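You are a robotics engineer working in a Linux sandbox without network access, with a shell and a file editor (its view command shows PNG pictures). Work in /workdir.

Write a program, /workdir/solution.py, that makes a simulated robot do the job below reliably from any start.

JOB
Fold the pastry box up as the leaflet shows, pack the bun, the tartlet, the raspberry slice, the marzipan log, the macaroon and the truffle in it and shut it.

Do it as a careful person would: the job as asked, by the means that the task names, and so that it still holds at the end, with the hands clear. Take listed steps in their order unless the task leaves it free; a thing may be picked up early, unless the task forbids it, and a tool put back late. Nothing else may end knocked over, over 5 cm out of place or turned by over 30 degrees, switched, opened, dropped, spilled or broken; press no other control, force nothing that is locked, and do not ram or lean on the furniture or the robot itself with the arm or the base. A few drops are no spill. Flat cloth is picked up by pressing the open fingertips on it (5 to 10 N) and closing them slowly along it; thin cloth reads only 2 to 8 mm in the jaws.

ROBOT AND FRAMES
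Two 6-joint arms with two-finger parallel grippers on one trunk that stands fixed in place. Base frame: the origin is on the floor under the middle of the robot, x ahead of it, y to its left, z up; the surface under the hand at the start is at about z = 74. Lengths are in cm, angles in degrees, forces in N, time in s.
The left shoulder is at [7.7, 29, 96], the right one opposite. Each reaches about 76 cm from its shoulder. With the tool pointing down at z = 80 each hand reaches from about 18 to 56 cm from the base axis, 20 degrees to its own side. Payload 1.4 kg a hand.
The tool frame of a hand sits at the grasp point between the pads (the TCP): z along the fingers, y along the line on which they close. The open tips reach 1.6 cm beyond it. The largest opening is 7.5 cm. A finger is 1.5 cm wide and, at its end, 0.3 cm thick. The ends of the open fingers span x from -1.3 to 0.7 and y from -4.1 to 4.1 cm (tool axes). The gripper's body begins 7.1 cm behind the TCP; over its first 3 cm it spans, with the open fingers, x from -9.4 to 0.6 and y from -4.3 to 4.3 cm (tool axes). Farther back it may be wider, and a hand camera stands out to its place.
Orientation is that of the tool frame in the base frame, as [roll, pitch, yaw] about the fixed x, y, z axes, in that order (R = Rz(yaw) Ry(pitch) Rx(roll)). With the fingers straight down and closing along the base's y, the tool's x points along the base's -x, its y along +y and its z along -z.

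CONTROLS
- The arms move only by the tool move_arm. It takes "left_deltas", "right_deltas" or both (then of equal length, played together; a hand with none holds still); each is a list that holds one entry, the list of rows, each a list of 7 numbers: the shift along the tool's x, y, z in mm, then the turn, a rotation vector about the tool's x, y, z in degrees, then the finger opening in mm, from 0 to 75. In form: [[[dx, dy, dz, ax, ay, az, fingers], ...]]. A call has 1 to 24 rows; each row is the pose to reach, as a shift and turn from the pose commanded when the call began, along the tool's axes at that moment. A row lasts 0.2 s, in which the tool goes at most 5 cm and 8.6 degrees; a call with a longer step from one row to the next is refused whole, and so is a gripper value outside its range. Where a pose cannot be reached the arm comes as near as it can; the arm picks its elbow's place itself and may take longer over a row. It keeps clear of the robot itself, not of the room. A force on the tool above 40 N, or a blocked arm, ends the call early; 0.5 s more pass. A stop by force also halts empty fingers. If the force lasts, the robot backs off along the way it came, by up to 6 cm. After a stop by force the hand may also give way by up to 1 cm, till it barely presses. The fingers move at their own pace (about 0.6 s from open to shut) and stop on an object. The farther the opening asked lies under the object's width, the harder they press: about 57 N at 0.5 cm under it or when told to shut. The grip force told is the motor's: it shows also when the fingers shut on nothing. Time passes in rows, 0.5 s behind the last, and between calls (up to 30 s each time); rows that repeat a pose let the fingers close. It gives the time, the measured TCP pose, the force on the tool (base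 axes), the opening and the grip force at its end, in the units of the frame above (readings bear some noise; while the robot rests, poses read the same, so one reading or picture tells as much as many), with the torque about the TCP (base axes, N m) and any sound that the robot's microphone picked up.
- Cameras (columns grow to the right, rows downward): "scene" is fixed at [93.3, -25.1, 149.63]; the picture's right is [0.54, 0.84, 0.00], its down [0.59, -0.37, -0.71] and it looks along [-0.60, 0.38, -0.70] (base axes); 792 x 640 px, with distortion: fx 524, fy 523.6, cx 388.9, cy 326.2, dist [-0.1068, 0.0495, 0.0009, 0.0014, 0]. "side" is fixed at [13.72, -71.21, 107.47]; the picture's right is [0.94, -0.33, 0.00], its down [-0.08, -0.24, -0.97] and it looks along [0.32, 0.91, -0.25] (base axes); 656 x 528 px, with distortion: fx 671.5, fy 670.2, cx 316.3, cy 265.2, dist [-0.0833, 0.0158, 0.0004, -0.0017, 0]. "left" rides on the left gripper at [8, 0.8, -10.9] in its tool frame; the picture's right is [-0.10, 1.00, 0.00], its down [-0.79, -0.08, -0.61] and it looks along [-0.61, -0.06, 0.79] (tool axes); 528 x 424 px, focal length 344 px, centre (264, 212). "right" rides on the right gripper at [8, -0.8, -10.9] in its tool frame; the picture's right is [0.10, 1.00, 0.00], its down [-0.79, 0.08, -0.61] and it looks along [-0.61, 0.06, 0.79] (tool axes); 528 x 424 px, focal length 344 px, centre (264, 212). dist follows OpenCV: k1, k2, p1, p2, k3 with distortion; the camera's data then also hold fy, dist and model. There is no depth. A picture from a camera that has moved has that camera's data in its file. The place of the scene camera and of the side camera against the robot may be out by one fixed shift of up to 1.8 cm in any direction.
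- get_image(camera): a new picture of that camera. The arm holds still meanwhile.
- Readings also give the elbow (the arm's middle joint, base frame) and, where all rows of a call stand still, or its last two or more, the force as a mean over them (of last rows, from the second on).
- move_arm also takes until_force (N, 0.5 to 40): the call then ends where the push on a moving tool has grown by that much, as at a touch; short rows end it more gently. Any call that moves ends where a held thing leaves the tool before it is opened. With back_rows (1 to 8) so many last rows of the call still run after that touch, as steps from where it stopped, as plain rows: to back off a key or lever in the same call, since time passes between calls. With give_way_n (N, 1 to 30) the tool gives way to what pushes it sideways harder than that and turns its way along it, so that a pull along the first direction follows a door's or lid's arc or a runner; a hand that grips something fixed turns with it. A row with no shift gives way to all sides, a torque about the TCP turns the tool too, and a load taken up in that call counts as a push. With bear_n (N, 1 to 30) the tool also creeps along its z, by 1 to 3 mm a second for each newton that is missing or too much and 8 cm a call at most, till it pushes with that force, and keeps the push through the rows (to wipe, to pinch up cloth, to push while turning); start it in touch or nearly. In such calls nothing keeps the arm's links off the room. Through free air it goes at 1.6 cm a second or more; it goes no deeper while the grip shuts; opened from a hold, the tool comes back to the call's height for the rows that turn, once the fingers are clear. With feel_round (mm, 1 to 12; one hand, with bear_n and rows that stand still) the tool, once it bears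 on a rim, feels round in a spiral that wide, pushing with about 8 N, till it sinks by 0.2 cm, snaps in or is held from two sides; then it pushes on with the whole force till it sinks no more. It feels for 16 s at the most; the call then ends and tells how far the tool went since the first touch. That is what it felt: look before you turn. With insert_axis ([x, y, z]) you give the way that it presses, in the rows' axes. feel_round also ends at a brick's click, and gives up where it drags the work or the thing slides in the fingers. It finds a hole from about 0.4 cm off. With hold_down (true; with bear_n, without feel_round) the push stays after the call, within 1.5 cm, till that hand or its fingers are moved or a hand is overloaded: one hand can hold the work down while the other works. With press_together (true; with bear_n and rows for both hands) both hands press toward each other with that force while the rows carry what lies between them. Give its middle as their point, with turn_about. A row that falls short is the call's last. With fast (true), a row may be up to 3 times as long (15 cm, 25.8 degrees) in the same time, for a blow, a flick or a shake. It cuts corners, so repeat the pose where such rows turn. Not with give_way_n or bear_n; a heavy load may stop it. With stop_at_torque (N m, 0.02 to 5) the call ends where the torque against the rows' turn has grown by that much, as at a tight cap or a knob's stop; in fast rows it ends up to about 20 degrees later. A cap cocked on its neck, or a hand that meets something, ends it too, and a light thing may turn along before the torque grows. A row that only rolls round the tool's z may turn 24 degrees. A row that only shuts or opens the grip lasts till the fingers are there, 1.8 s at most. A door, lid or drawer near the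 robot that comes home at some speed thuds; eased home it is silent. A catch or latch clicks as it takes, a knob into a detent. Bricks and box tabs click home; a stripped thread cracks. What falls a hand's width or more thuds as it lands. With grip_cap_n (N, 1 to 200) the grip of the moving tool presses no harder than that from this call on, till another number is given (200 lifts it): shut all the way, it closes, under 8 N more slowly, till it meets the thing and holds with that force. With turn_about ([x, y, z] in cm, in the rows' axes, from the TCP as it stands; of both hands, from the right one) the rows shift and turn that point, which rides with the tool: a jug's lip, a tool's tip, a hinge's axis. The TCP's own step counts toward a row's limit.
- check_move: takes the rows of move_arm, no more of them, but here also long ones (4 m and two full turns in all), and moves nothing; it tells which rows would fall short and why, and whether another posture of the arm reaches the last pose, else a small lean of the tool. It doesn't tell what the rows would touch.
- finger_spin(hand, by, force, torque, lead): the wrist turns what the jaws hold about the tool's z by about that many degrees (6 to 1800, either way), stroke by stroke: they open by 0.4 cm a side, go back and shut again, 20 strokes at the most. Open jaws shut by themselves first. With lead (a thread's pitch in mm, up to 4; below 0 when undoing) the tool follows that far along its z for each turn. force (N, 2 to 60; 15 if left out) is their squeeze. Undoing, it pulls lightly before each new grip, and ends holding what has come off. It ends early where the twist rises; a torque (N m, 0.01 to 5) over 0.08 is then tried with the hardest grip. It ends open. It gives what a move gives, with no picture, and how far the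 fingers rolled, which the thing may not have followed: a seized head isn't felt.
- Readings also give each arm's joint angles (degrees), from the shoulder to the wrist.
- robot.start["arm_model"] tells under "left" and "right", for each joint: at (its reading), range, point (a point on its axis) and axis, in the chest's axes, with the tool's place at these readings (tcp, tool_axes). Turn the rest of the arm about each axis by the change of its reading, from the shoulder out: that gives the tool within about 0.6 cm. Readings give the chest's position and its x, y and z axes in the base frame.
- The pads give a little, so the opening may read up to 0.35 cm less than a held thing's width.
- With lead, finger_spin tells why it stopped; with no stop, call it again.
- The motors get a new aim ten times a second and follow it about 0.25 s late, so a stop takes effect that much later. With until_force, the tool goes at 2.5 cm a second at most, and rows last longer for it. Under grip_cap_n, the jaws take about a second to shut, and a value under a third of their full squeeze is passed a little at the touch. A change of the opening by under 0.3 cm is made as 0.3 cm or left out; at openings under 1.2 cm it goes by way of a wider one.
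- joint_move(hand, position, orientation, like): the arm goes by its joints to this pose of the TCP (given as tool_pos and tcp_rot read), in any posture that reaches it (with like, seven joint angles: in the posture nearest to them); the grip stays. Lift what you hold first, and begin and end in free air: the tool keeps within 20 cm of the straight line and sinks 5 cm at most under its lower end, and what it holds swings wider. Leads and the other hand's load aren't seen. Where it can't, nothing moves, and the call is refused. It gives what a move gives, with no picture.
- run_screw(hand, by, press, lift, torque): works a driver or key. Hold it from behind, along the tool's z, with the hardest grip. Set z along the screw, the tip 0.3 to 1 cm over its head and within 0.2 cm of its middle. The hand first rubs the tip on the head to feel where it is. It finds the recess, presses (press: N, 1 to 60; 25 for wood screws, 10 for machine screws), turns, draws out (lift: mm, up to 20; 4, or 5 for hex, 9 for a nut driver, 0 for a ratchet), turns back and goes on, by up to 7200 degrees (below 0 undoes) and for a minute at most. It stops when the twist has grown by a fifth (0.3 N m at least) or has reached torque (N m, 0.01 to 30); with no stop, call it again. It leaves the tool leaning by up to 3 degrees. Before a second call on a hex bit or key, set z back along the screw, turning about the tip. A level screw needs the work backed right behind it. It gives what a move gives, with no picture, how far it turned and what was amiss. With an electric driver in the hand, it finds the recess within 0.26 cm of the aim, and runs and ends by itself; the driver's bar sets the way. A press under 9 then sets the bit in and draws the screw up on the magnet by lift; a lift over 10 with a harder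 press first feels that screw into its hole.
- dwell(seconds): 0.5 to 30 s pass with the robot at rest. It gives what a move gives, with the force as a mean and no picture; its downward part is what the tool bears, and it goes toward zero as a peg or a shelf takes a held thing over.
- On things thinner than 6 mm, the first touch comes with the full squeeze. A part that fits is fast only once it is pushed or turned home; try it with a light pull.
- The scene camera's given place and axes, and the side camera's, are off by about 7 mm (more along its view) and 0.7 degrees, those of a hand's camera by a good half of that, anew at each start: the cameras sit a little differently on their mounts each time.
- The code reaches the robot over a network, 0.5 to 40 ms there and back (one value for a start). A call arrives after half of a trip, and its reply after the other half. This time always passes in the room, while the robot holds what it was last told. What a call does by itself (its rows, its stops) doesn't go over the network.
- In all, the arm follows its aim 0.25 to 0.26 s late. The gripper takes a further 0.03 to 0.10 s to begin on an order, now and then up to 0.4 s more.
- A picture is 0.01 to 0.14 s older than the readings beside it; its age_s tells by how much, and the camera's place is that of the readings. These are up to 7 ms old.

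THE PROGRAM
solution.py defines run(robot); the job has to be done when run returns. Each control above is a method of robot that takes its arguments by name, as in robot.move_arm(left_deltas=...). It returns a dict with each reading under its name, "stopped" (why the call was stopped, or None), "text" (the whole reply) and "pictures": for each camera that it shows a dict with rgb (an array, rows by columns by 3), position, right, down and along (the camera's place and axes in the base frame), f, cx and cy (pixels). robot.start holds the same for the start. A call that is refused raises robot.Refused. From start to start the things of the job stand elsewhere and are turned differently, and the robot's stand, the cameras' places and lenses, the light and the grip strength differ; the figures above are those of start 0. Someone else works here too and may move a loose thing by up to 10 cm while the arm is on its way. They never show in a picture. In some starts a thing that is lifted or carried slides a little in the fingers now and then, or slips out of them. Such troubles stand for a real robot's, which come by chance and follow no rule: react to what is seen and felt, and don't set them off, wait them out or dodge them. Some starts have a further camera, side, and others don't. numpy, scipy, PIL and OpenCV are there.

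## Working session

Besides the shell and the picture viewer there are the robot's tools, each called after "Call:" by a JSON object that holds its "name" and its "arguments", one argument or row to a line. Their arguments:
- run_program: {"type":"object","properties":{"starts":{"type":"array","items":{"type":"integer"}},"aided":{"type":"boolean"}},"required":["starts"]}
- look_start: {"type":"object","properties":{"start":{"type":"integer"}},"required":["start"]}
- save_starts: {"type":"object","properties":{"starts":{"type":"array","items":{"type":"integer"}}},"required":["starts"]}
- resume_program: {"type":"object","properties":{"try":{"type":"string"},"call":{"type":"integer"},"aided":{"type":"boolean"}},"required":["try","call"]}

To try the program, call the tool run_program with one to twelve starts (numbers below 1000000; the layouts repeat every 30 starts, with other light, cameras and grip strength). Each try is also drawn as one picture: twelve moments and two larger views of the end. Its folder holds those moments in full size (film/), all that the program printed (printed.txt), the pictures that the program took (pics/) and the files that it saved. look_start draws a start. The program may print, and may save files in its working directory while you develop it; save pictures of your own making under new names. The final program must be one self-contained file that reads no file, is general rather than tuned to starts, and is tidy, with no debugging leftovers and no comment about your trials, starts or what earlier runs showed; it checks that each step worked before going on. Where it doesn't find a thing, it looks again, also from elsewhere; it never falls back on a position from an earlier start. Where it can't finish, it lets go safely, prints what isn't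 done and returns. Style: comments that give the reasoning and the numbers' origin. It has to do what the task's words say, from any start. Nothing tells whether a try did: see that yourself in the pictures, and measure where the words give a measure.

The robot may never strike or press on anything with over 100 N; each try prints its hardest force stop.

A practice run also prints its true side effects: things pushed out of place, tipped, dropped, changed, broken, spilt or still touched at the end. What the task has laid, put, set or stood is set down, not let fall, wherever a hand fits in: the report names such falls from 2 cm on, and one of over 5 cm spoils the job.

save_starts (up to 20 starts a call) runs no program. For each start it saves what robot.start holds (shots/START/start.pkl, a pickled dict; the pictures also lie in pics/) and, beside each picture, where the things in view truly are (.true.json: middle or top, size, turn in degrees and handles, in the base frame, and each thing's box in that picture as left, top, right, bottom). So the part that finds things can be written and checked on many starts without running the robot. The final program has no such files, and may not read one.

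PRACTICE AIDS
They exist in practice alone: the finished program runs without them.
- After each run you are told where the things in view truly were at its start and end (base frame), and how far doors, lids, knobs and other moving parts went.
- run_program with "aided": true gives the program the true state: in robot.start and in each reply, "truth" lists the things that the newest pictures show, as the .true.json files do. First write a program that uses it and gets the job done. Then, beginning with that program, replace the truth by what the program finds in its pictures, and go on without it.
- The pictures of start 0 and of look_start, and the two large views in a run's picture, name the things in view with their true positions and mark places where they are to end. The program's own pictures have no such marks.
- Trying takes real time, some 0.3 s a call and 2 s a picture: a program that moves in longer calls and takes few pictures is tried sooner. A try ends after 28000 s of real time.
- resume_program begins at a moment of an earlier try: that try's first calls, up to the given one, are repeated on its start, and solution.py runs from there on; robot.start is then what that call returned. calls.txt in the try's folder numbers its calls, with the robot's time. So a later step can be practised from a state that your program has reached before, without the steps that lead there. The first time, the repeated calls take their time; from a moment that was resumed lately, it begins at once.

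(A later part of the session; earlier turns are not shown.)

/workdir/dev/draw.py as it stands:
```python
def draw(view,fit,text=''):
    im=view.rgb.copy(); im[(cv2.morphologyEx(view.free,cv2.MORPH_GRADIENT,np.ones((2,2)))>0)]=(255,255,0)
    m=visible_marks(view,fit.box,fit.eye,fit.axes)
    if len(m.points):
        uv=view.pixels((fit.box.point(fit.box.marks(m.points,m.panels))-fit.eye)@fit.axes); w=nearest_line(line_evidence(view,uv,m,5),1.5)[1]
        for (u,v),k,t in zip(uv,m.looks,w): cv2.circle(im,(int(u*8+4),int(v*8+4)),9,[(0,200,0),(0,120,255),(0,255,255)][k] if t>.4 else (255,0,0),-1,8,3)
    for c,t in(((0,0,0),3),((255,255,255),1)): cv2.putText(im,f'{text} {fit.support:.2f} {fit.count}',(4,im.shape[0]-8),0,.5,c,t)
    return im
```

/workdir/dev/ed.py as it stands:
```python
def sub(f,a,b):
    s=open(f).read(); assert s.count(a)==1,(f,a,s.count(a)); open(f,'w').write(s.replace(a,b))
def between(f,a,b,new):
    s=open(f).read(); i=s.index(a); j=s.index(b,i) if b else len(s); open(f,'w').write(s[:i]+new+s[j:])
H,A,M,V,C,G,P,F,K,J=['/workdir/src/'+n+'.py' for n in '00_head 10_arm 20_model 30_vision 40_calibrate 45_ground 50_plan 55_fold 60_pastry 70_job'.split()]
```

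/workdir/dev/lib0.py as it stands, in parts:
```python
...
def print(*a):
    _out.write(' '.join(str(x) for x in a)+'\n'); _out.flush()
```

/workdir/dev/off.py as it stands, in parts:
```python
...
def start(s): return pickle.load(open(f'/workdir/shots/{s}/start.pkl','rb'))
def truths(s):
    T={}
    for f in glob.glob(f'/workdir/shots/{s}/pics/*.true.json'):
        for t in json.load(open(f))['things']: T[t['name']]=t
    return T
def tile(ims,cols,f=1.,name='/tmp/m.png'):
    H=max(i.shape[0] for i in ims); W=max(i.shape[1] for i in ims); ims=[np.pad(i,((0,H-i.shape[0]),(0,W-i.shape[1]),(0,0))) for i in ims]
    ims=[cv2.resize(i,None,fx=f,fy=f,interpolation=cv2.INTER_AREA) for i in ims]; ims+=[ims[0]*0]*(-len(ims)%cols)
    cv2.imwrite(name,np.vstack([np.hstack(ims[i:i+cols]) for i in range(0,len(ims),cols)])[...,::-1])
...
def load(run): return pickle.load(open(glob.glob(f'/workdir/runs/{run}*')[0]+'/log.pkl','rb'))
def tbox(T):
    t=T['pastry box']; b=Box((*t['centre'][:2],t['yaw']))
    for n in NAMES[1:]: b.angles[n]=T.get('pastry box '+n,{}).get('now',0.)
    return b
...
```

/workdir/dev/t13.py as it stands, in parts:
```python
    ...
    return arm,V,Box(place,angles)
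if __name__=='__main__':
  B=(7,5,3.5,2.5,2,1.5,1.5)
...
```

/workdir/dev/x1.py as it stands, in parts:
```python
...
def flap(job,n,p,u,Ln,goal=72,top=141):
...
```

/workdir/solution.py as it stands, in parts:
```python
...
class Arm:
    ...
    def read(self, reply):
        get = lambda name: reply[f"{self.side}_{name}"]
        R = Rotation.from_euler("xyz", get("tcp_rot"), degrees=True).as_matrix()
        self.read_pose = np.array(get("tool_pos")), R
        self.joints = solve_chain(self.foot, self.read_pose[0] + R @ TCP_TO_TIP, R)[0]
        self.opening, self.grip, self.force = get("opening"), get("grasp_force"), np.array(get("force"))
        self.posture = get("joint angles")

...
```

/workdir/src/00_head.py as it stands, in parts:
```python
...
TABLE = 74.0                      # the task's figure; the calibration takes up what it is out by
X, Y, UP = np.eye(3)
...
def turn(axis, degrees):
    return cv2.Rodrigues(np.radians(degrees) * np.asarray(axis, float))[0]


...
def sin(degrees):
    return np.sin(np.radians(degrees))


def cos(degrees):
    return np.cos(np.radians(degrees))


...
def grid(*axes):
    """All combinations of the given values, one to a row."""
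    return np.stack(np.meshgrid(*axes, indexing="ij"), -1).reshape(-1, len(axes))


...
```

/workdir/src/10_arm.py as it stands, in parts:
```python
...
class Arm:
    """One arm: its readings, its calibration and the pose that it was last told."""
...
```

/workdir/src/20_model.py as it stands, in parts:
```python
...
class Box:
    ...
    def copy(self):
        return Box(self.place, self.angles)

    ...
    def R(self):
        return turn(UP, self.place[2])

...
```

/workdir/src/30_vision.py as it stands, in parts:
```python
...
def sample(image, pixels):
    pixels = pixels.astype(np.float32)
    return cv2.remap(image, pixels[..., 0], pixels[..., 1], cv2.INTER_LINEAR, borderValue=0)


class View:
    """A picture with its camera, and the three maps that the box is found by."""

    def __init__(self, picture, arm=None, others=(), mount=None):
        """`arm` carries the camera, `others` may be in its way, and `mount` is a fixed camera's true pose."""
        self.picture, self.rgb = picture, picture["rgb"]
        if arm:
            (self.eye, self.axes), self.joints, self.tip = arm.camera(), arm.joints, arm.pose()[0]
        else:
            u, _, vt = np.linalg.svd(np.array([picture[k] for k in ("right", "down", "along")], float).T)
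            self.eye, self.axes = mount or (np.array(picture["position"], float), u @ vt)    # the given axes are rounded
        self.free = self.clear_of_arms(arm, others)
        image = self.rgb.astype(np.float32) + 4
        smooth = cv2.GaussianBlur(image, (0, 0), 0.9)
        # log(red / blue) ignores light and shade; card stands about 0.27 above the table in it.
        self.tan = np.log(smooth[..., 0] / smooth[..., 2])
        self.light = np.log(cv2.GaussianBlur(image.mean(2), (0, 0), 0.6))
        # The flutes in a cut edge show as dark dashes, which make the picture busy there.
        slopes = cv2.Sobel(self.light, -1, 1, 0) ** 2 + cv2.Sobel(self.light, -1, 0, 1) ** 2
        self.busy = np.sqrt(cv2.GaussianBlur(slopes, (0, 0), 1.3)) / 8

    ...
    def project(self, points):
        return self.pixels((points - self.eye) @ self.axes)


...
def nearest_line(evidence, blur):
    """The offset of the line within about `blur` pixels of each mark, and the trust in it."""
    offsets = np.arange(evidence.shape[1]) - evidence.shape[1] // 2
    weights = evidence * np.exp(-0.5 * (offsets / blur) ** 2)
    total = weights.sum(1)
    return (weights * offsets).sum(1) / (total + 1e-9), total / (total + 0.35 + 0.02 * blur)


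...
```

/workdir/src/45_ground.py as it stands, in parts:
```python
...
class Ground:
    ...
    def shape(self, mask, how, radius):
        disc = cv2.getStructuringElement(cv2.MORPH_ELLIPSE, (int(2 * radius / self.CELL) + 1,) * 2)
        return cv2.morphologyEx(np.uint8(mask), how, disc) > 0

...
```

```bash
cd /workdir; cat > dev/t14.py <<'E'
exec(open('/workdir/dev/off.py').read())
log=load('058'); ims=[]
for e in log:
    if e[1]=='get_image' and e[0] in(521,525,536,539,550,553,557,564,567,571,574,578): ims.append(e[3]['pictures']['right']['rgb'][20:300,70:460])
tile(ims,4,1)
E
python dev/t14.py; grep -v NOTE runs/058*/out.txt | cut -c1-75 | sed -n 1,22p; tail -c 1500 runs/058*/solution.py 2>/dev/null | head -30; ls runs/058*
```

```text
492 r 0.3,-2.4,9.46 z-0,22 o0.00 g44 f7,6,-1 F=90 T=82 I=98 L=8 LF=81 rS=89
== bun 0 22 5.0
494 r 18.4,-45.6,6.71 z22,2 o7.50 g0 f2,0,2 B=43
495 r 18.2,-45.5,6.03 z22,2 o7.50 g0 f7,-0,-1
497 r 18.5,-45.5,1.55 z22,2 o7.19 g0 f-1,-1,2
  err [ 0.18 -0.    0.38]
498 r 18.4,-45.4,1.29 z22,2 o4.37 g4 f0,-0,0
499 r 18.0,-45.5,5.13 z21,2 o3.91 g5 f-1,0,-1
  held [-0.4  0.   3.7] 1
501 r -4.4,3.2,7.09 z0,26 o3.91 g6 f-3,-5,-1
502 r -4.4,3.4,6.69 z-0,26 o3.91 g6 f-0,-1,0
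504 r -4.4,3.4,1.10 z0,26 o3.91 g5 f0,0,1
  err [-0.06 -0.09  0.42] [-0.2 -0.5  0.1] 2
505 r -4.3,3.5,1.13 z0,26 o4.62 g1 f0,0,1
506 r -4.5,3.2,6.98 z-0,25 o4.62 g1 f-2,-3,-2
  put [-0.3 -0.9  5.7] 1
== tartlet 0 22 5.0
508 r 13.6,-37.3,6.40 z21,6 o7.50 g0 f1,-0,1
509 r 13.3,-37.4,5.71 z21,6 o7.50 g0 f-2,-0,-1
511 r 13.6,-37.3,1.07 z21,6 o7.19 g0 f0,0,1
  err [ 0.11 -0.11  0.1 ]
512 r 13.7,-37.4,1.07 z21,6 o4.59 g4 f0,-0,1
,r.T[n]['tilt'])
        g=job.box.point([*sl,HALF_CARD+h/2]); h2=job.box.place[2]+90; l2=next(l for l in range(max(lean-10,22),40,2) if R.margin(*gp(g,h2,l,0,6)[:2])>3)
        job.travel(R,gp(g,h2,l2,0,6.2),height=7,carrying=True); job.settle(R,gp(g,h2,l2,0,6.2)); r.get_image(camera='right')
        job.move(R,[gp(g,h2,l2,0,1),gp(g,h2,l2,0,-.1)],.25,carrying=True); say('  err',R.pose()[0]-gp(g,h2,l2,o).tip,np.array(r.T[n]['centre'])-g,r.T[n]['tilt'])
        o=R.opening+.7
        job.move(R,[gp(g,h2,l2,o,-.1)]*4); job.move(R,[gp(g,h2,l2,o,7)],.3); r.get_image(camera='right'); say('  put',np.array(r.T[n]['centre'])-g,r.T[n]['tilt'])
    r.mark('packed'); r.verbose=False
    rng=np.random.default_rng(0); rows=[]
    job.travel(L,Step(np.array([30,32,100.]),DOWN,7.5),height=26); job.travel(R,Step(np.array([30,-30,92.]),DOWN,7.5),height=16)
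    job.travel(L,Step(np.array([24,48,90.]),DOWN,7.5),height=26)
    while len(rows)<260:
        tip=np.array([rng.uniform(15,32),rng.uniform(5,55),rng.uniform(66,82)]); a=rng.uniform(0,360)
        Rr=turn(np.array([cos(a),sin(a),0]),rng.uniform(0,35))@turn(UP,rng.uniform(-150,150))@DOWN
        if L.margin(tip,Rr)<3: continue
        d=L.deltas([(*L.command(Step(np.array([34,tip[1],90.]),Rr,7.5)),7.5),(*L.command(Step(tip,Rr,7.5)),7.5)])
        try: txt=r.r.check_move(left_deltas=[d])['text']
        except Exception as e: txt='EXC '+str(e)
        rows.append((L.joints_for(tip,Rr)[0],txt))
    pickle.dump(rows,open('checks.pkl','wb'))
calls.txt
checks.pkl
film
film.png
log.pkl
marks.pkl
out.txt
pics
printed.txt
solution.py
```

View /tmp/m.png

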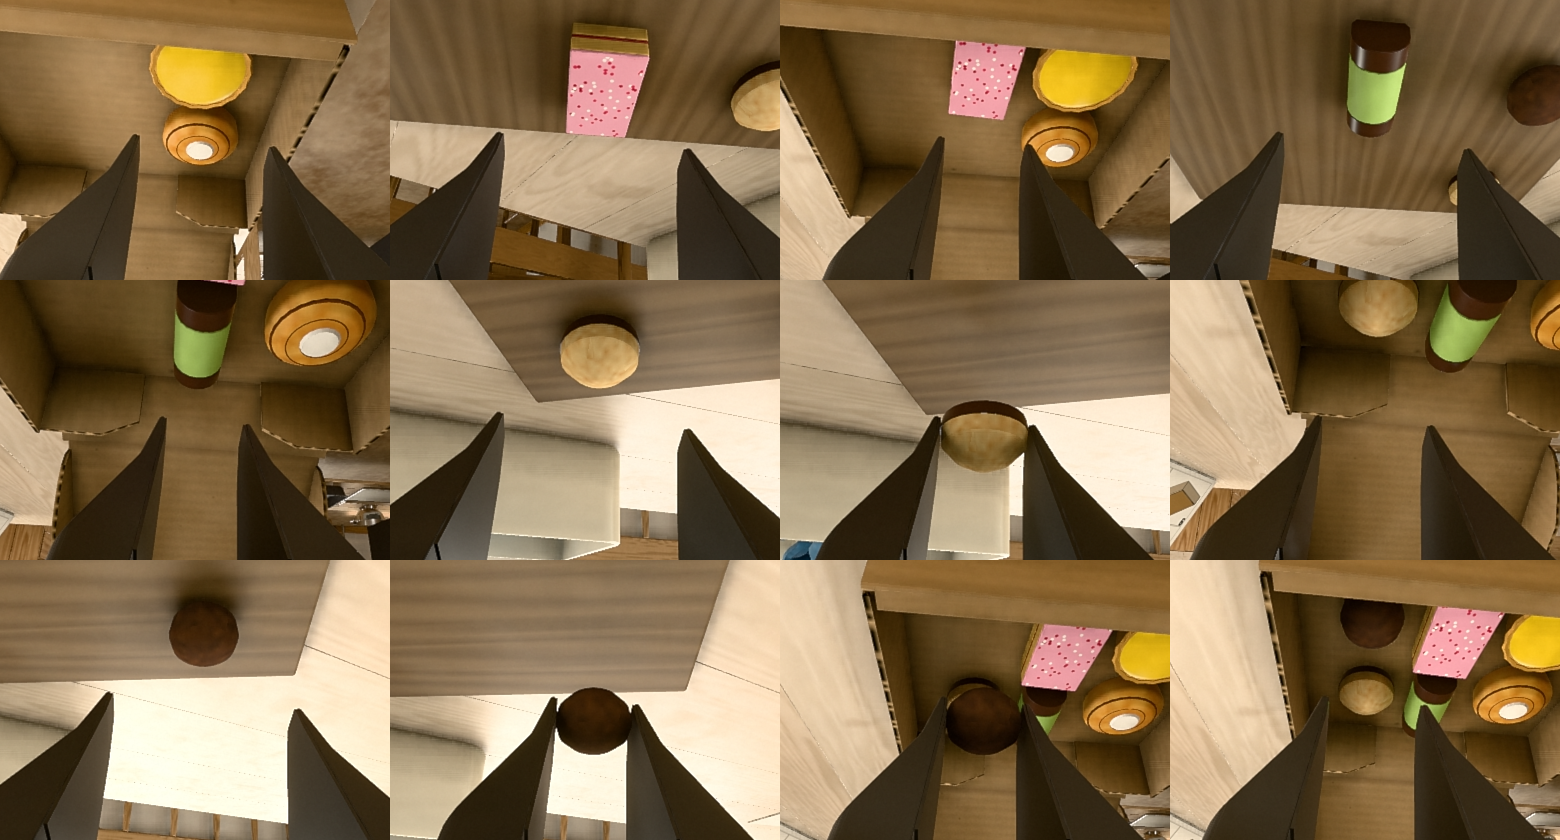

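```bash
cd /workdir; python - <<'E'
exec(open('/workdir/dev/off.py').read())
import collections
print(collections.Counter(n for s in range(30) for n in truths(s) if 'pastry box' not in n))
ims=[]
for s in (0,5,11,13,16,19,21,24):
    st=start(s); v=View(st['pictures']['scene']); g=grid(np.arange(5,85,.2),np.arange(25,-65,-.2),[TABLE]).reshape(400,450,3)
    im=sample(v.rgb,v.project(g))[::-1].copy(); cv2.putText(im,str(s),(5,20),0,.7,(255,0,0),2); ims.append(im)
tile(ims,4,.85)
E
```

```text
Counter({'bun': 30, 'tartlet': 30, 'raspberry slice': 30, 'marzipan log': 30, 'macaroon': 30, 'truffle': 30, 'pastry board': 17})
```

View /tmp/m.png

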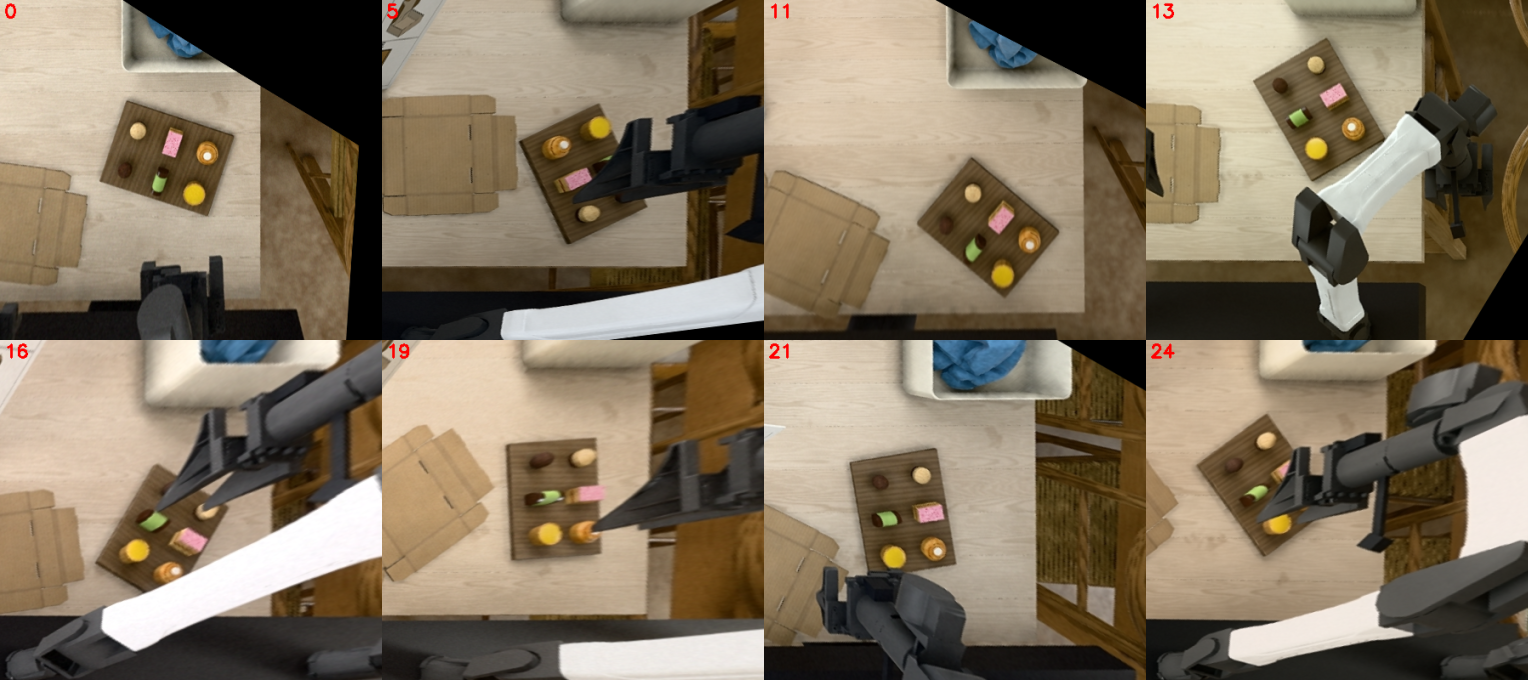

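```bash
cd /workdir; cat > src/60_pastry.py <<'E'
# ------------------------------------------------------------------------------------ the pastries

def circle(radius, z, step=20):
    return np.array([(radius * cos(a), radius * sin(a), z) for a in range(0, 360, step)])


def round_shape(*profile):
    return np.concatenate([circle(*ring) for ring in profile])


# A shape is a set of points about the middle of the foot, with x along it.  A colour is log brightness,
# log(red / green) and log(green / blue), less those of the board; that takes out the camera's cast.
# The slots leave a finger's room between the pastries and keep them clear of the lid's wings and flap.
Pastry = namedtuple("Pastry", "width colour slot shape")
PASTRIES = {
    "bun": Pastry(5, (.4, .15, .38), (-4.3, 3.4), round_shape((2.2, 0), (2.5, .5), (2.4, 1.2), (1.7, 1.8), (.9, 2))),
    "tartlet": Pastry(5, (.55, -.06, 1), (-4.3, -3.1), round_shape((2.1, 0), (2.5, 1.6))),
    "raspberry slice": Pastry(3.2, (1, .11, -.55), (0.9, -3), grid((-2.7, 2.7), (-1.6, 1.6), (0, 1.8))),
    "marzipan log": Pastry(2.6, (.55, -.42, .22), (0.6, 3.5), np.array([(x, 1.3 * y, 1.1 + 1.1 * z) for x in (-2.7, 2.7) for y, z, _ in circle(1, 0, 30)])),
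    "macaroon": Pastry(3.8, (.72, -.05, 0), (5, 3.4), round_shape((1.9, 0), (1.9, .9), (1.4, 1.7), (.5, 2.2))),
    "truffle": Pastry(3.3, (-.7, .28, .24), (5.2, -3.1), round_shape((1.1, 0), (1.65, .7), (1.55, 1.4), (.7, 2.1))),
}
LONG = "raspberry slice", "marzipan log"
BOARD_TOP = TABLE + 0.8
BOARD_COLOUR = np.array([0, .22, .39])
GROUNDS = np.array([(0, 0, 0), (.92, -.15, -.34), (.1, .02, .2)])      # the board, the table, the box's floor


def points_of(name, place):
    """A pastry's shape at a place: x, y, z of its foot, and yaw."""
    return place[:3] + PASTRIES[name].shape @ turn(UP, place[3]).T


def colours_of(view):
    logs = np.log(cv2.GaussianBlur(view.rgb.astype(np.float32) + 4, (0, 0), 1))
    return np.dstack([logs.mean(2), logs[..., 0] - logs[..., 1], logs[..., 1] - logs[..., 2]])


def surround(name):
    return circle(np.linalg.norm(PASTRIES[name].shape[:, :2], axis=1).max() + 0.9, 0.6, 24)


def spot_pastry(view, name, centre, span):
    """Where within span of the centre a patch of the pastry's size stands out from what lies round it
    as the pastry would from one of the grounds, and how much so (0 to 1)."""
    pastry, colours = PASTRIES[name], colours_of(view)
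    cells = grid(*[c + np.arange(-span, span, 0.5) for c in centre[:2]], [BOARD_TOP])
    cells = cells[sample(view.free, view.project(cells + UP)[None])[0] > 0.9]
    if not len(cells):
        return None, 0
    inner, ring = (view.project(cells[:, None] + points) for points in (circle(0.3 * pastry.width, 1.7, 36), surround(name)))
    clear = np.sort(sample(view.free, ring), 1)[:, 4] * sample(view.free, inner).mean(1)
    inner, ring = sample(colours, inner), sample(colours, ring)
    ground, scores = np.median(ring, 1)[:, None], []
    # Glare washes a strong colour out by up to a half.
    slack = np.array([0.35, 0.07, 0.16]) + 0.25 * np.abs(pastry.colour) * [0, 0.5, 1]
    for other in GROUNDS:
        like = lambda patch: np.exp(-0.5 * (((patch - ground - pastry.colour + other) / slack) ** 2).sum(2)).mean(1)
        cast = ((ground[:, 0] - BOARD_COLOUR - other)[:, 1:] / [0.15, 0.3]) ** 2
        scores.append((like(inner) - like(ring)) * np.exp(-0.5 * cast.sum(1)) * clear)
    scores = np.max(scores, 0)
    return cells[scores.argmax()], scores.max()


def foreground(view, name, place):
    """1 where a pixel is unlike the ground round a pastry and the table beyond, 0 where it is like them."""
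    colours, ring = colours_of(view), view.project(place[:3] + surround(name))[None]
    ground = np.median(sample(colours, ring)[0][np.argsort(-sample(view.free, ring)[0], kind="stable")[:11]], 0)
    on_table = abs(ground - BOARD_COLOUR - GROUNDS[1])[2] < abs(ground - BOARD_COLOUR)[2] - 0.1
    apart = np.min([(((colours - other) / [0.45, 0.12, 0.25]) ** 2).sum(2) for other in (ground, ground + GROUNDS[1] * (not on_table))], 0)
    return np.float32(apart ** 2 / (1 + apart ** 2))


def fit_pastry(views, name, start):
    """Draws the pastry's outline onto the pictures.  Gives its place and how much of the outline shows."""
    spread, along, fits = np.array([3, 3, 0.5, 60]), np.linspace(-1, 1, 12), []
    maps = [foreground(view, name, start) for view in views]
    for yaw in (0, 45, 90, 135) if name in LONG else (0,):
        prior = np.r_[start[:3], yaw]
        place = prior.copy()
        for reach in (1.2, 1.2, 0.9, 0.9, 0.6, 0.6, 0.4, 0.4):
            information, pull, shown = np.diag(spread ** -2.0), (prior - place) / spread ** 2, []
            for view, image in zip(views, maps):
                hull = cv2.convexHull(np.float32(view.project(points_of(name, place))), returnPoints=False)[:, 0]
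                scale = view.picture["f"] / np.linalg.norm(place[:3] - view.eye)

                def outline(at):
                    corners = view.project(points_of(name, at)[hull])
                    sides = np.roll(corners, -1, 0) - corners
                    return (corners[:, None] + sides[:, None] * np.arange(0.1, 1, 0.2)[:, None]).reshape(-1, 2), sides.repeat(5, 0) / 5

                uv, sides = outline(place)
                lengths = np.linalg.norm(sides, axis=1) + 1e-9
                normals = np.c_[sides[:, 1], -sides[:, 0]] / lengths[:, None]
                lines = uv[:, None] + reach * scale * along[:, None] * normals[:, None]
                found, seen = sample(image, lines), lengths / scale * (sample(view.free, lines).min(1) > 0.9)
                contrast = (found[:, :3].mean(1) - found[:, -3:].mean(1)).clip(0, 1)
                # The share of a line that is covered tells where the edge crosses it, here to about 0.15 cm.
                offsets, weights = reach * (2 * found.mean(1) - 1), seen * (contrast + 0.1 * (reach > 1)) ** 2 / 0.15 ** 2 / 3
                J = np.array([((outline(place + 0.01 * e)[0] - uv) * normals).sum(1) for e in np.eye(4)]).T / 0.01 / scale
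                information, pull = information + J.T @ (J * weights[:, None]), pull + J.T @ (weights * offsets)
                shown.append(seen @ contrast / max(seen.sum(), 6))
            place = place + np.linalg.solve(information, pull) * [1, 1, 1, name in LONG]
        fits.append((place, min(shown)))
    return max(fits, key=lambda fit: fit[1])


E
cat > dev/t16.py <<'E'
exec(open('/workdir/dev/off.py').read())
def show(v,found,label):
    im=v.rgb.copy()
    for n,(p,q) in found.items():
        h=cv2.convexHull(np.float32(v.project(points_of(n,p)))); cv2.polylines(im,[np.int32(h*8)],True,(0,255,255),1,cv2.LINE_AA,3); cv2.putText(im,f'{n[:3]} {q}',tuple(np.int32(h[:,0].min(0))),0,.4,(255,255,255),1)
    cv2.putText(im,label,(5,15),0,.5,(255,0,0),2); return im[:330]
if __name__=='__main__':
  ims=[]; R={n:[] for n in PASTRIES}; FP={n:[] for n in PASTRIES}
  for s in range(30):
    st=start(s); A=[Arm(h,st) for h in('left','right')]; v=View(st['pictures']['right'],A[1],A[:1]); T=truths(s); found={}
    for n in PASTRIES:
        c,q=spot_pastry(v,n,np.array([45,-15]),30); t=np.array(T[n]['centre'])
        if c is None: continue
        if np.linalg.norm((c-t)[:2])<5.5:
            p,k=fit_pastry([v],n,c); R[n].append((q,k)); found[n]=(p,f'{q:.2f} {k:.2f}')
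        else:
            k=fit_pastry([v],n,c)[1]; FP[n].append((q,k)); uv=v.project(t)
            if sample(v.free,uv[None,None])[0,0]>.9 and 20<uv[0]<508 and uv[1]>20: print('miss',s,n,round(q,2))
    if len(found)>3: ims.append(show(v,found,str(s)))
  for n in R: print(n,'\n  ok',' '.join('%.2f/%.2f'%x for x in sorted(R[n])[:7]),'\n  fp',' '.join('%.2f/%.2f'%x for x in sorted(FP[n])[::-1][:5]))
  tile(ims[:9],3)
E
time python dev/t16.py
```

```text
miss 5 macaroon 0.49
miss 12 macaroon 0.44
miss 14 bun 0.42
miss 20 macaroon 0.52
miss 26 macaroon 0.49
miss 26 truffle 0.31
bun 
  ok 0.35/0.48 0.38/0.23 0.46/0.41 0.47/0.46 0.48/0.42 0.58/0.58 0.59/0.44 
  fp 0.46/0.21 0.42/0.14 0.36/0.08 0.35/0.11 0.31/0.07
tartlet 
  ok 0.13/0.50 0.16/0.30 0.34/0.31 0.36/0.48 0.40/0.56 0.42/0.53 0.45/0.57 
  fp 0.06/0.15 0.06/0.23 0.06/0.10 0.05/0.13 0.04/0.21
raspberry slice 
  ok 0.33/0.50 0.35/0.30 0.40/0.38 0.43/0.55 0.56/0.43 0.69/0.54 0.71/0.62 
  fp 0.09/0.19 0.06/0.35 0.05/0.05 0.04/0.31 0.04/0.34
marzipan log 
  ok 0.00/0.42 0.42/0.48 0.59/0.54 0.65/0.46 0.65/0.35 0.65/0.50 0.66/0.54 
  fp 0.01/0.69 0.01/0.15 0.01/0.19 0.01/0.21 0.01/0.23
macaroon 
  ok 0.42/0.37 0.45/0.11 0.61/0.56 0.67/0.49 0.76/0.52 0.76/0.46 0.80/0.49 
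  fp 0.70/0.14 0.52/0.11 0.49/0.24 0.49/0.32 0.46/0.14
truffle 
  ok 0.18/0.46 0.25/0.62 0.32/0.62 0.32/0.67 0.35/0.60 0.36/0.47 0.36/0.69 
  fp 0.31/0.56 0.24/0.31 0.14/0.32 0.14/0.44 0.12/0.41
real	0m15.435s
user	0m14.153s
sys	0m0.802s
```

View /tmp/m.png

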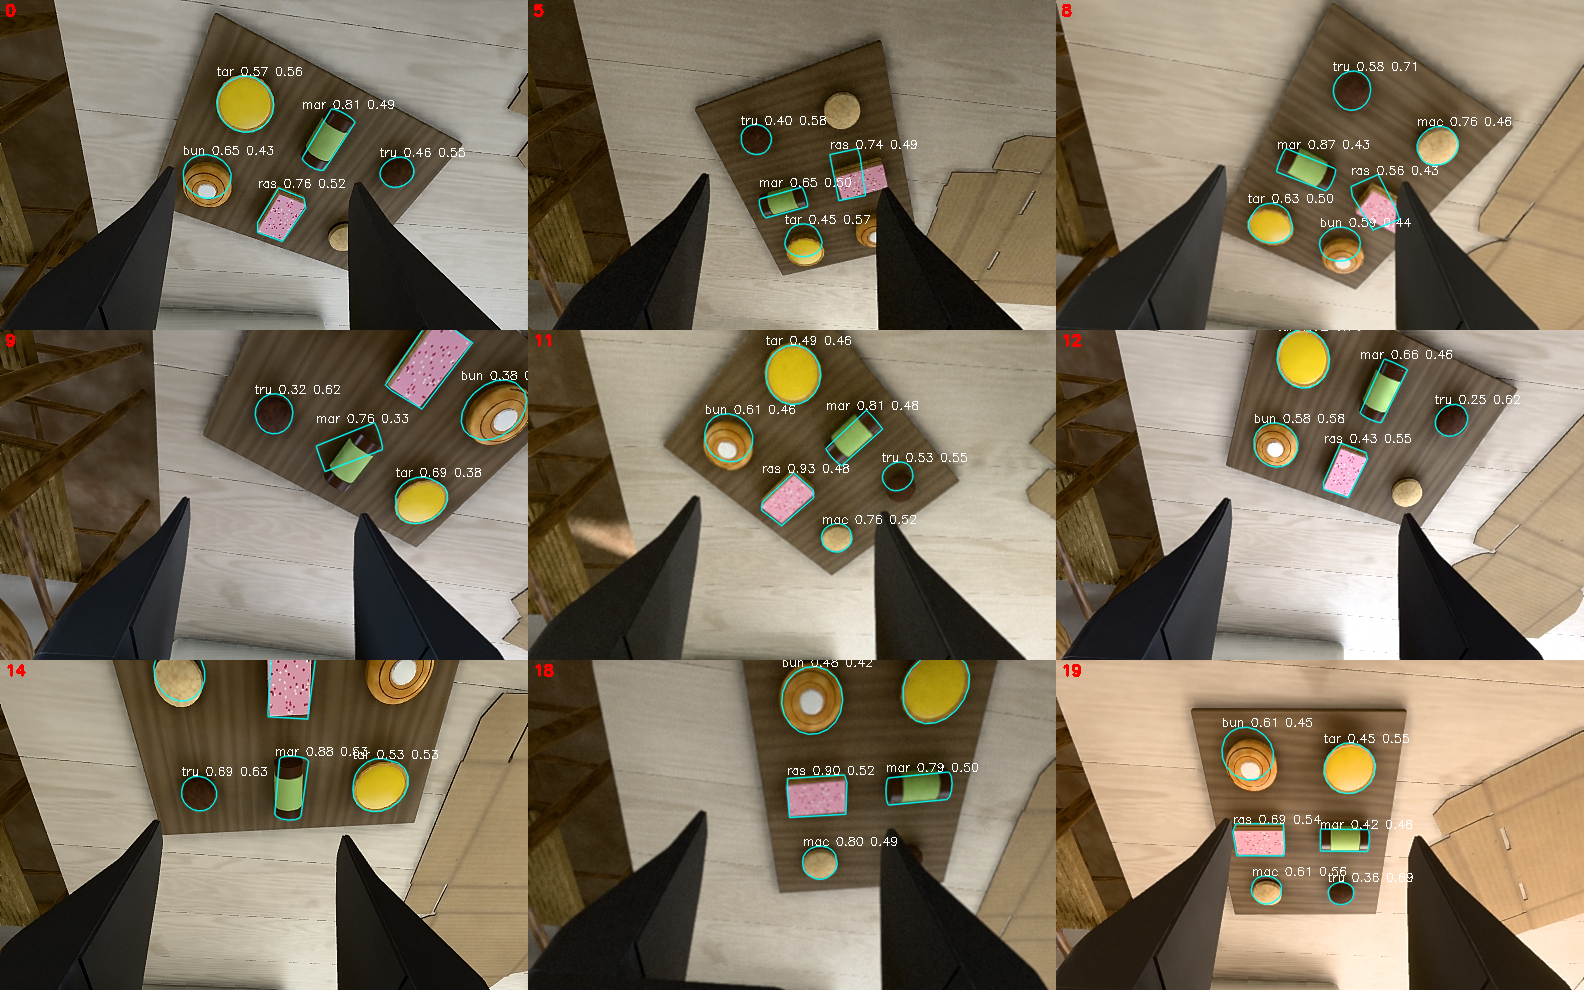

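```bash
cd /workdir; cat > dev/t17.py <<'E'
__name__='x'; exec(open('/workdir/dev/t16.py').read())
ims=[]
for s,n in((5,'raspberry slice'),(8,'bun'),(9,'marzipan log'),(11,'truffle'),(19,'bun'),(0,'bun'),(5,'macaroon'),(12,'macaroon'),(20,'macaroon'),(26,'truffle')):
    st=start(s); A=[Arm(h,st) for h in('left','right')]; v=View(st['pictures']['right'],A[1],A[:1])
    c,q=spot_pastry(v,n,np.array([45,-15]),30); m=foreground(v,n,c); u=tuple(map(float,v.project(c+UP)))
    a=cv2.getRectSubPix(v.rgb,(130,130),u); b=cv2.getRectSubPix(np.uint8(m*255*(.5+.5*v.free)),(130,130),u)
    ims.append(np.vstack([a,np.dstack([b]*3)]))
tile(ims,10,1.2)
E
python dev/t17.py
```

```text
(no output)
```

View /tmp/m.png

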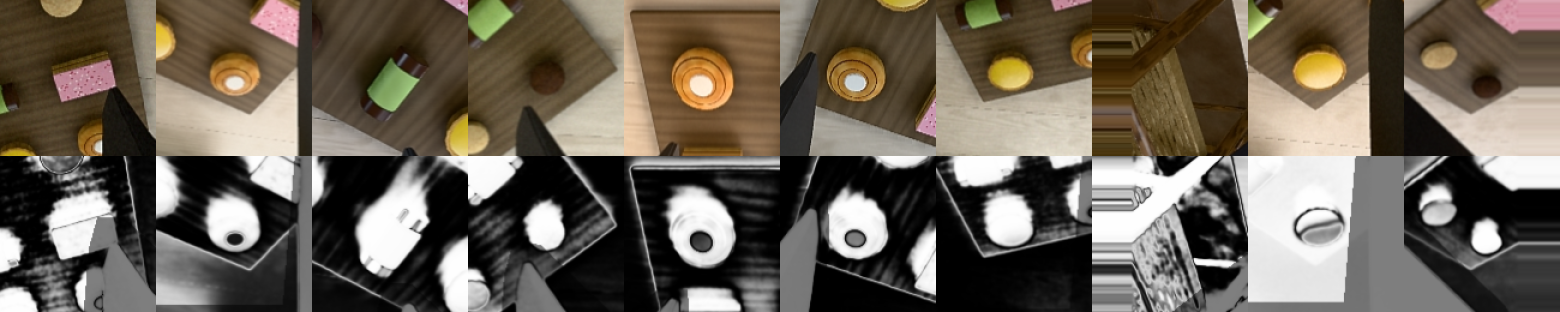

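```bash
cd /workdir; python - <<'E'
exec(open('/workdir/dev/ed.py').read())
between(K,'def colours_of',None,'''def surround(name):
    return circle(np.linalg.norm(PASTRIES[name].shape[:, :2], axis=1).max() + 0.9, 0.6, 24)


def spot_pastry(view, name, centre, span):
    """The three likeliest spots within span of the centre, and how likely each is (0 to 1): there a patch
    of the pastry's size stands out from what lies round it as the pastry would from one of the grounds."""
    pastry, spots = PASTRIES[name], []
    cells = grid(*[c + np.arange(-span, span, 0.5) for c in centre[:2]], [BOARD_TOP])
    cells = cells[sample(view.free, view.project(cells + UP)[None])[0] > 0.9]
    if not len(cells):
        return spots
    inner, ring = (view.project(cells[:, None] + points) for points in (circle(0.3 * pastry.width, 1.7, 36), surround(name)))
    clear = np.sort(sample(view.free, ring), 1)[:, 4] * sample(view.free, inner).mean(1)
    inner, ring = sample(view.colours, inner), sample(view.colours, ring)
    ground, scores = np.median(ring, 1)[:, None], []
    slack = np.array([0.35, 0.07, 0.16]) + np.abs(pastry.colour) * [0.1, 0.15, 0.25]     # glare washes colours out
    for other, odds in zip(GROUNDS, (1, 0.7, 0.7)):
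        like = lambda patch: np.exp(-0.5 * (((patch - ground - pastry.colour + other) / slack) ** 2).sum(2)).mean(1)
        cast = ((ground[:, 0] - BOARD_COLOUR - other)[:, 1:] / [0.15, 0.3]) ** 2
        scores.append(odds * (like(inner) - like(ring)) * np.exp(-0.5 * cast.sum(1)) * clear)
    scores = np.max(scores, 0)
    while len(spots) < 3 and scores.max() > 0.08:
        spots.append((cells[scores.argmax()], scores.max()))
        scores[np.linalg.norm(cells - spots[-1][0], axis=1) < 3] = 0
    return spots


def outline_evidence(view, name, place, uv, normals, reach):
    """How much each pixel within reach along each normal looks like a pastry's edge: a sharp change of
    colour with ground outside it, be that in the light, in the pastry's shade, or the table beyond."""
    ring = view.project(place[:3] + surround(name))[None]
    ground = np.median(sample(view.colours, ring)[0][np.argsort(-sample(view.free, ring)[0], kind="stable")[:11]], 0)
    lines = uv[:, None] + np.arange(-reach - 2, reach + 3)[None, :, None] * normals[:, None]
    colours, free = sample(view.colours, lines), sample(view.free, lines)
    inside, outside = colours[:, :-4], colours[:, 4:]
    apart = lambda a, b: (((a - b) / [0.3, 0.08, 0.22]) ** 2).sum(-1)
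    off = lambda a: np.min([apart(a, ground + other) for other in (0, SHADE / 2, SHADE, GROUNDS[1])], 0)
    strength = np.float32(apart(inside, outside) * (off(inside) > off(outside)) / (1 + (off(outside) / 4) ** 2))
    peak = cv2.dilate(strength, np.ones((1, 7), np.uint8))
    return strength ** 2 / ((1 + peak) * (peak + 1e-6)) * (free[:, 4:] > 0.9), free[:, reach + 2] > 0.9


def fit_pastry(views, name, start):
    """Draws the pastry's outline onto the pictures.  Gives its place, and the share of the outline that
    the worst of the pictures shows."""
    place, spread = start.copy(), np.array([3, 3, 0.5, 60])
    for blur in (0.7, 0.5, 0.4, 0.3, 0.2, 0.15, 0.12):                    # in cm
        information, pull, shown = np.diag(spread ** -2.0), (start - place) / spread ** 2, []
        for view in views:
            hull = cv2.convexHull(np.float32(view.project(points_of(name, place))), returnPoints=False)[:, 0]
            scale = view.picture["f"] / np.linalg.norm(place[:3] - view.eye)

            def outline(at):
                corners = view.project(points_of(name, at)[hull])
                sides = np.roll(corners, -1, 0) - corners
                return (corners[:, None] + sides[:, None] * np.arange(0.1, 1, 0.2)[:, None]).reshape(-1, 2), sides.repeat(5, 0) / 5

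            uv, sides = outline(place)
            lengths = np.linalg.norm(sides, axis=1) + 1e-9
            normals = np.c_[sides[:, 1], -sides[:, 0]] / lengths[:, None]
            evidence, free = outline_evidence(view, name, place, uv, normals, int(3 * blur * scale))
            offsets, trust = nearest_line(evidence, blur * scale)
            J = np.array([((outline(place + 0.01 * e)[0] - uv) * normals).sum(1) for e in np.eye(4)]).T / 0.01
            weights = trust * lengths / scale / (2 * (blur * scale) ** 2)
            information, pull = information + J.T @ (J * weights[:, None]), pull + J.T @ (weights * offsets)
            shown.append(lengths @ (trust > 0.55) / max(lengths @ free, 0.7 * lengths.sum()))
        place += np.linalg.solve(information, pull) * [1, 1, 1, name in LONG]
    return place, min(shown)


def find_pastry(view, name, centre, span):
    """The pastry's place, if the picture shows it within span of the centre."""
    found = [(0.17, None)]
    for spot, odds in spot_pastry(view, name, centre, span):
        for yaw in (0, 45, 90, 135) if name in LONG else (0,):
            place, shown = fit_pastry([view], name, np.r_[spot, yaw])
            found.append((odds * shown ** 2 * (np.linalg.norm((place[:3] - spot)[:2]) < 1.8), place))
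    return max(found, key=lambda item: item[0])


''')
sub(K,'''# the board, the table, the box's floor
''','''# the board, the table, the box's floor
SHADE = np.array([-0.9, 0.07, 0.3])
''')
sub(V,'''        # log(red / blue) ignores light and shade; card stands about 0.27 above the table in it.
        self.tan = np.log(smooth[..., 0] / smooth[..., 2])
''','''        red, green, blue = np.moveaxis(np.log(smooth), -1, 0)
        self.colours = np.dstack([(red + green + blue) / 3, red - green, green - blue])
        # log(red / blue) ignores light and shade; card stands about 0.27 above the table in it.
        self.tan = red - blue
''')
sub(V,'and the three maps that the box is found by','and the maps that things are found by')
between('/workdir/dev/t16.py',"        c,q=spot_pastry","    if len(found)",'''        t=np.array(T[n]['centre']); hit=False
        for c,q in spot_pastry(v,n,np.array([45,-15]),30):
            p,k=max((fit_pastry([v],n,np.r_[c,y]) for y in ((0,45,90,135) if n in LONG else (0,))),key=lambda f:f[1])
            if np.linalg.norm((c-t)[:2])<5.5 and not hit: R[n].append((q*k*k,k)); found[n]=(p,f'{q:.2f} {k:.2f}'); hit=True
            elif np.linalg.norm((c-t)[:2])>5.5: FP[n].append((q*k*k,k))
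        uv=v.project(t)
        if not hit and sample(v.free,uv[None,None])[0,0]>.9 and 20<uv[0]<508 and uv[1]>20: print('miss',s,n)
''')
E
time python dev/t16.py
```

```text
miss 12 macaroon
miss 26 macaroon
bun 
  ok 0.00/0.08 0.00/0.07 0.00/0.09 0.00/0.13 0.01/0.19 0.11/0.51 0.21/0.59 
  fp 0.09/0.77 0.04/0.54 0.03/0.50 0.03/0.35 0.02/0.46
tartlet 
  ok 0.01/0.27 0.08/0.74 0.15/0.64 0.27/0.82 0.32/0.84 0.35/0.89 0.36/0.98 
  fp 
raspberry slice 
  ok 0.12/0.46 0.14/0.62 0.14/0.44 0.21/0.70 0.24/0.56 0.32/0.96 0.34/0.67 
  fp 0.01/0.32 0.01/0.35 0.01/0.30
marzipan log 
  ok 0.19/0.53 0.21/0.67 0.29/0.65 0.29/0.65 0.30/0.60 0.33/0.64 0.35/0.71 
  fp 
macaroon 
  ok 0.04/0.38 0.08/0.51 0.32/0.86 0.35/0.99 0.40/0.76 0.52/0.97 0.57/0.88 
  fp 0.22/0.65 0.17/0.75 0.15/0.62 0.14/0.65 0.11/0.56
truffle 
  ok 0.00/0.08 0.04/0.50 0.09/0.71 0.14/0.68 0.27/1.00 0.31/0.90 0.34/1.00 
  fp 0.12/0.85 0.12/0.50 0.10/0.81 0.07/0.57 0.07/0.56
real	0m13.320s
user	0m12.886s
sys	0m0.168s
```

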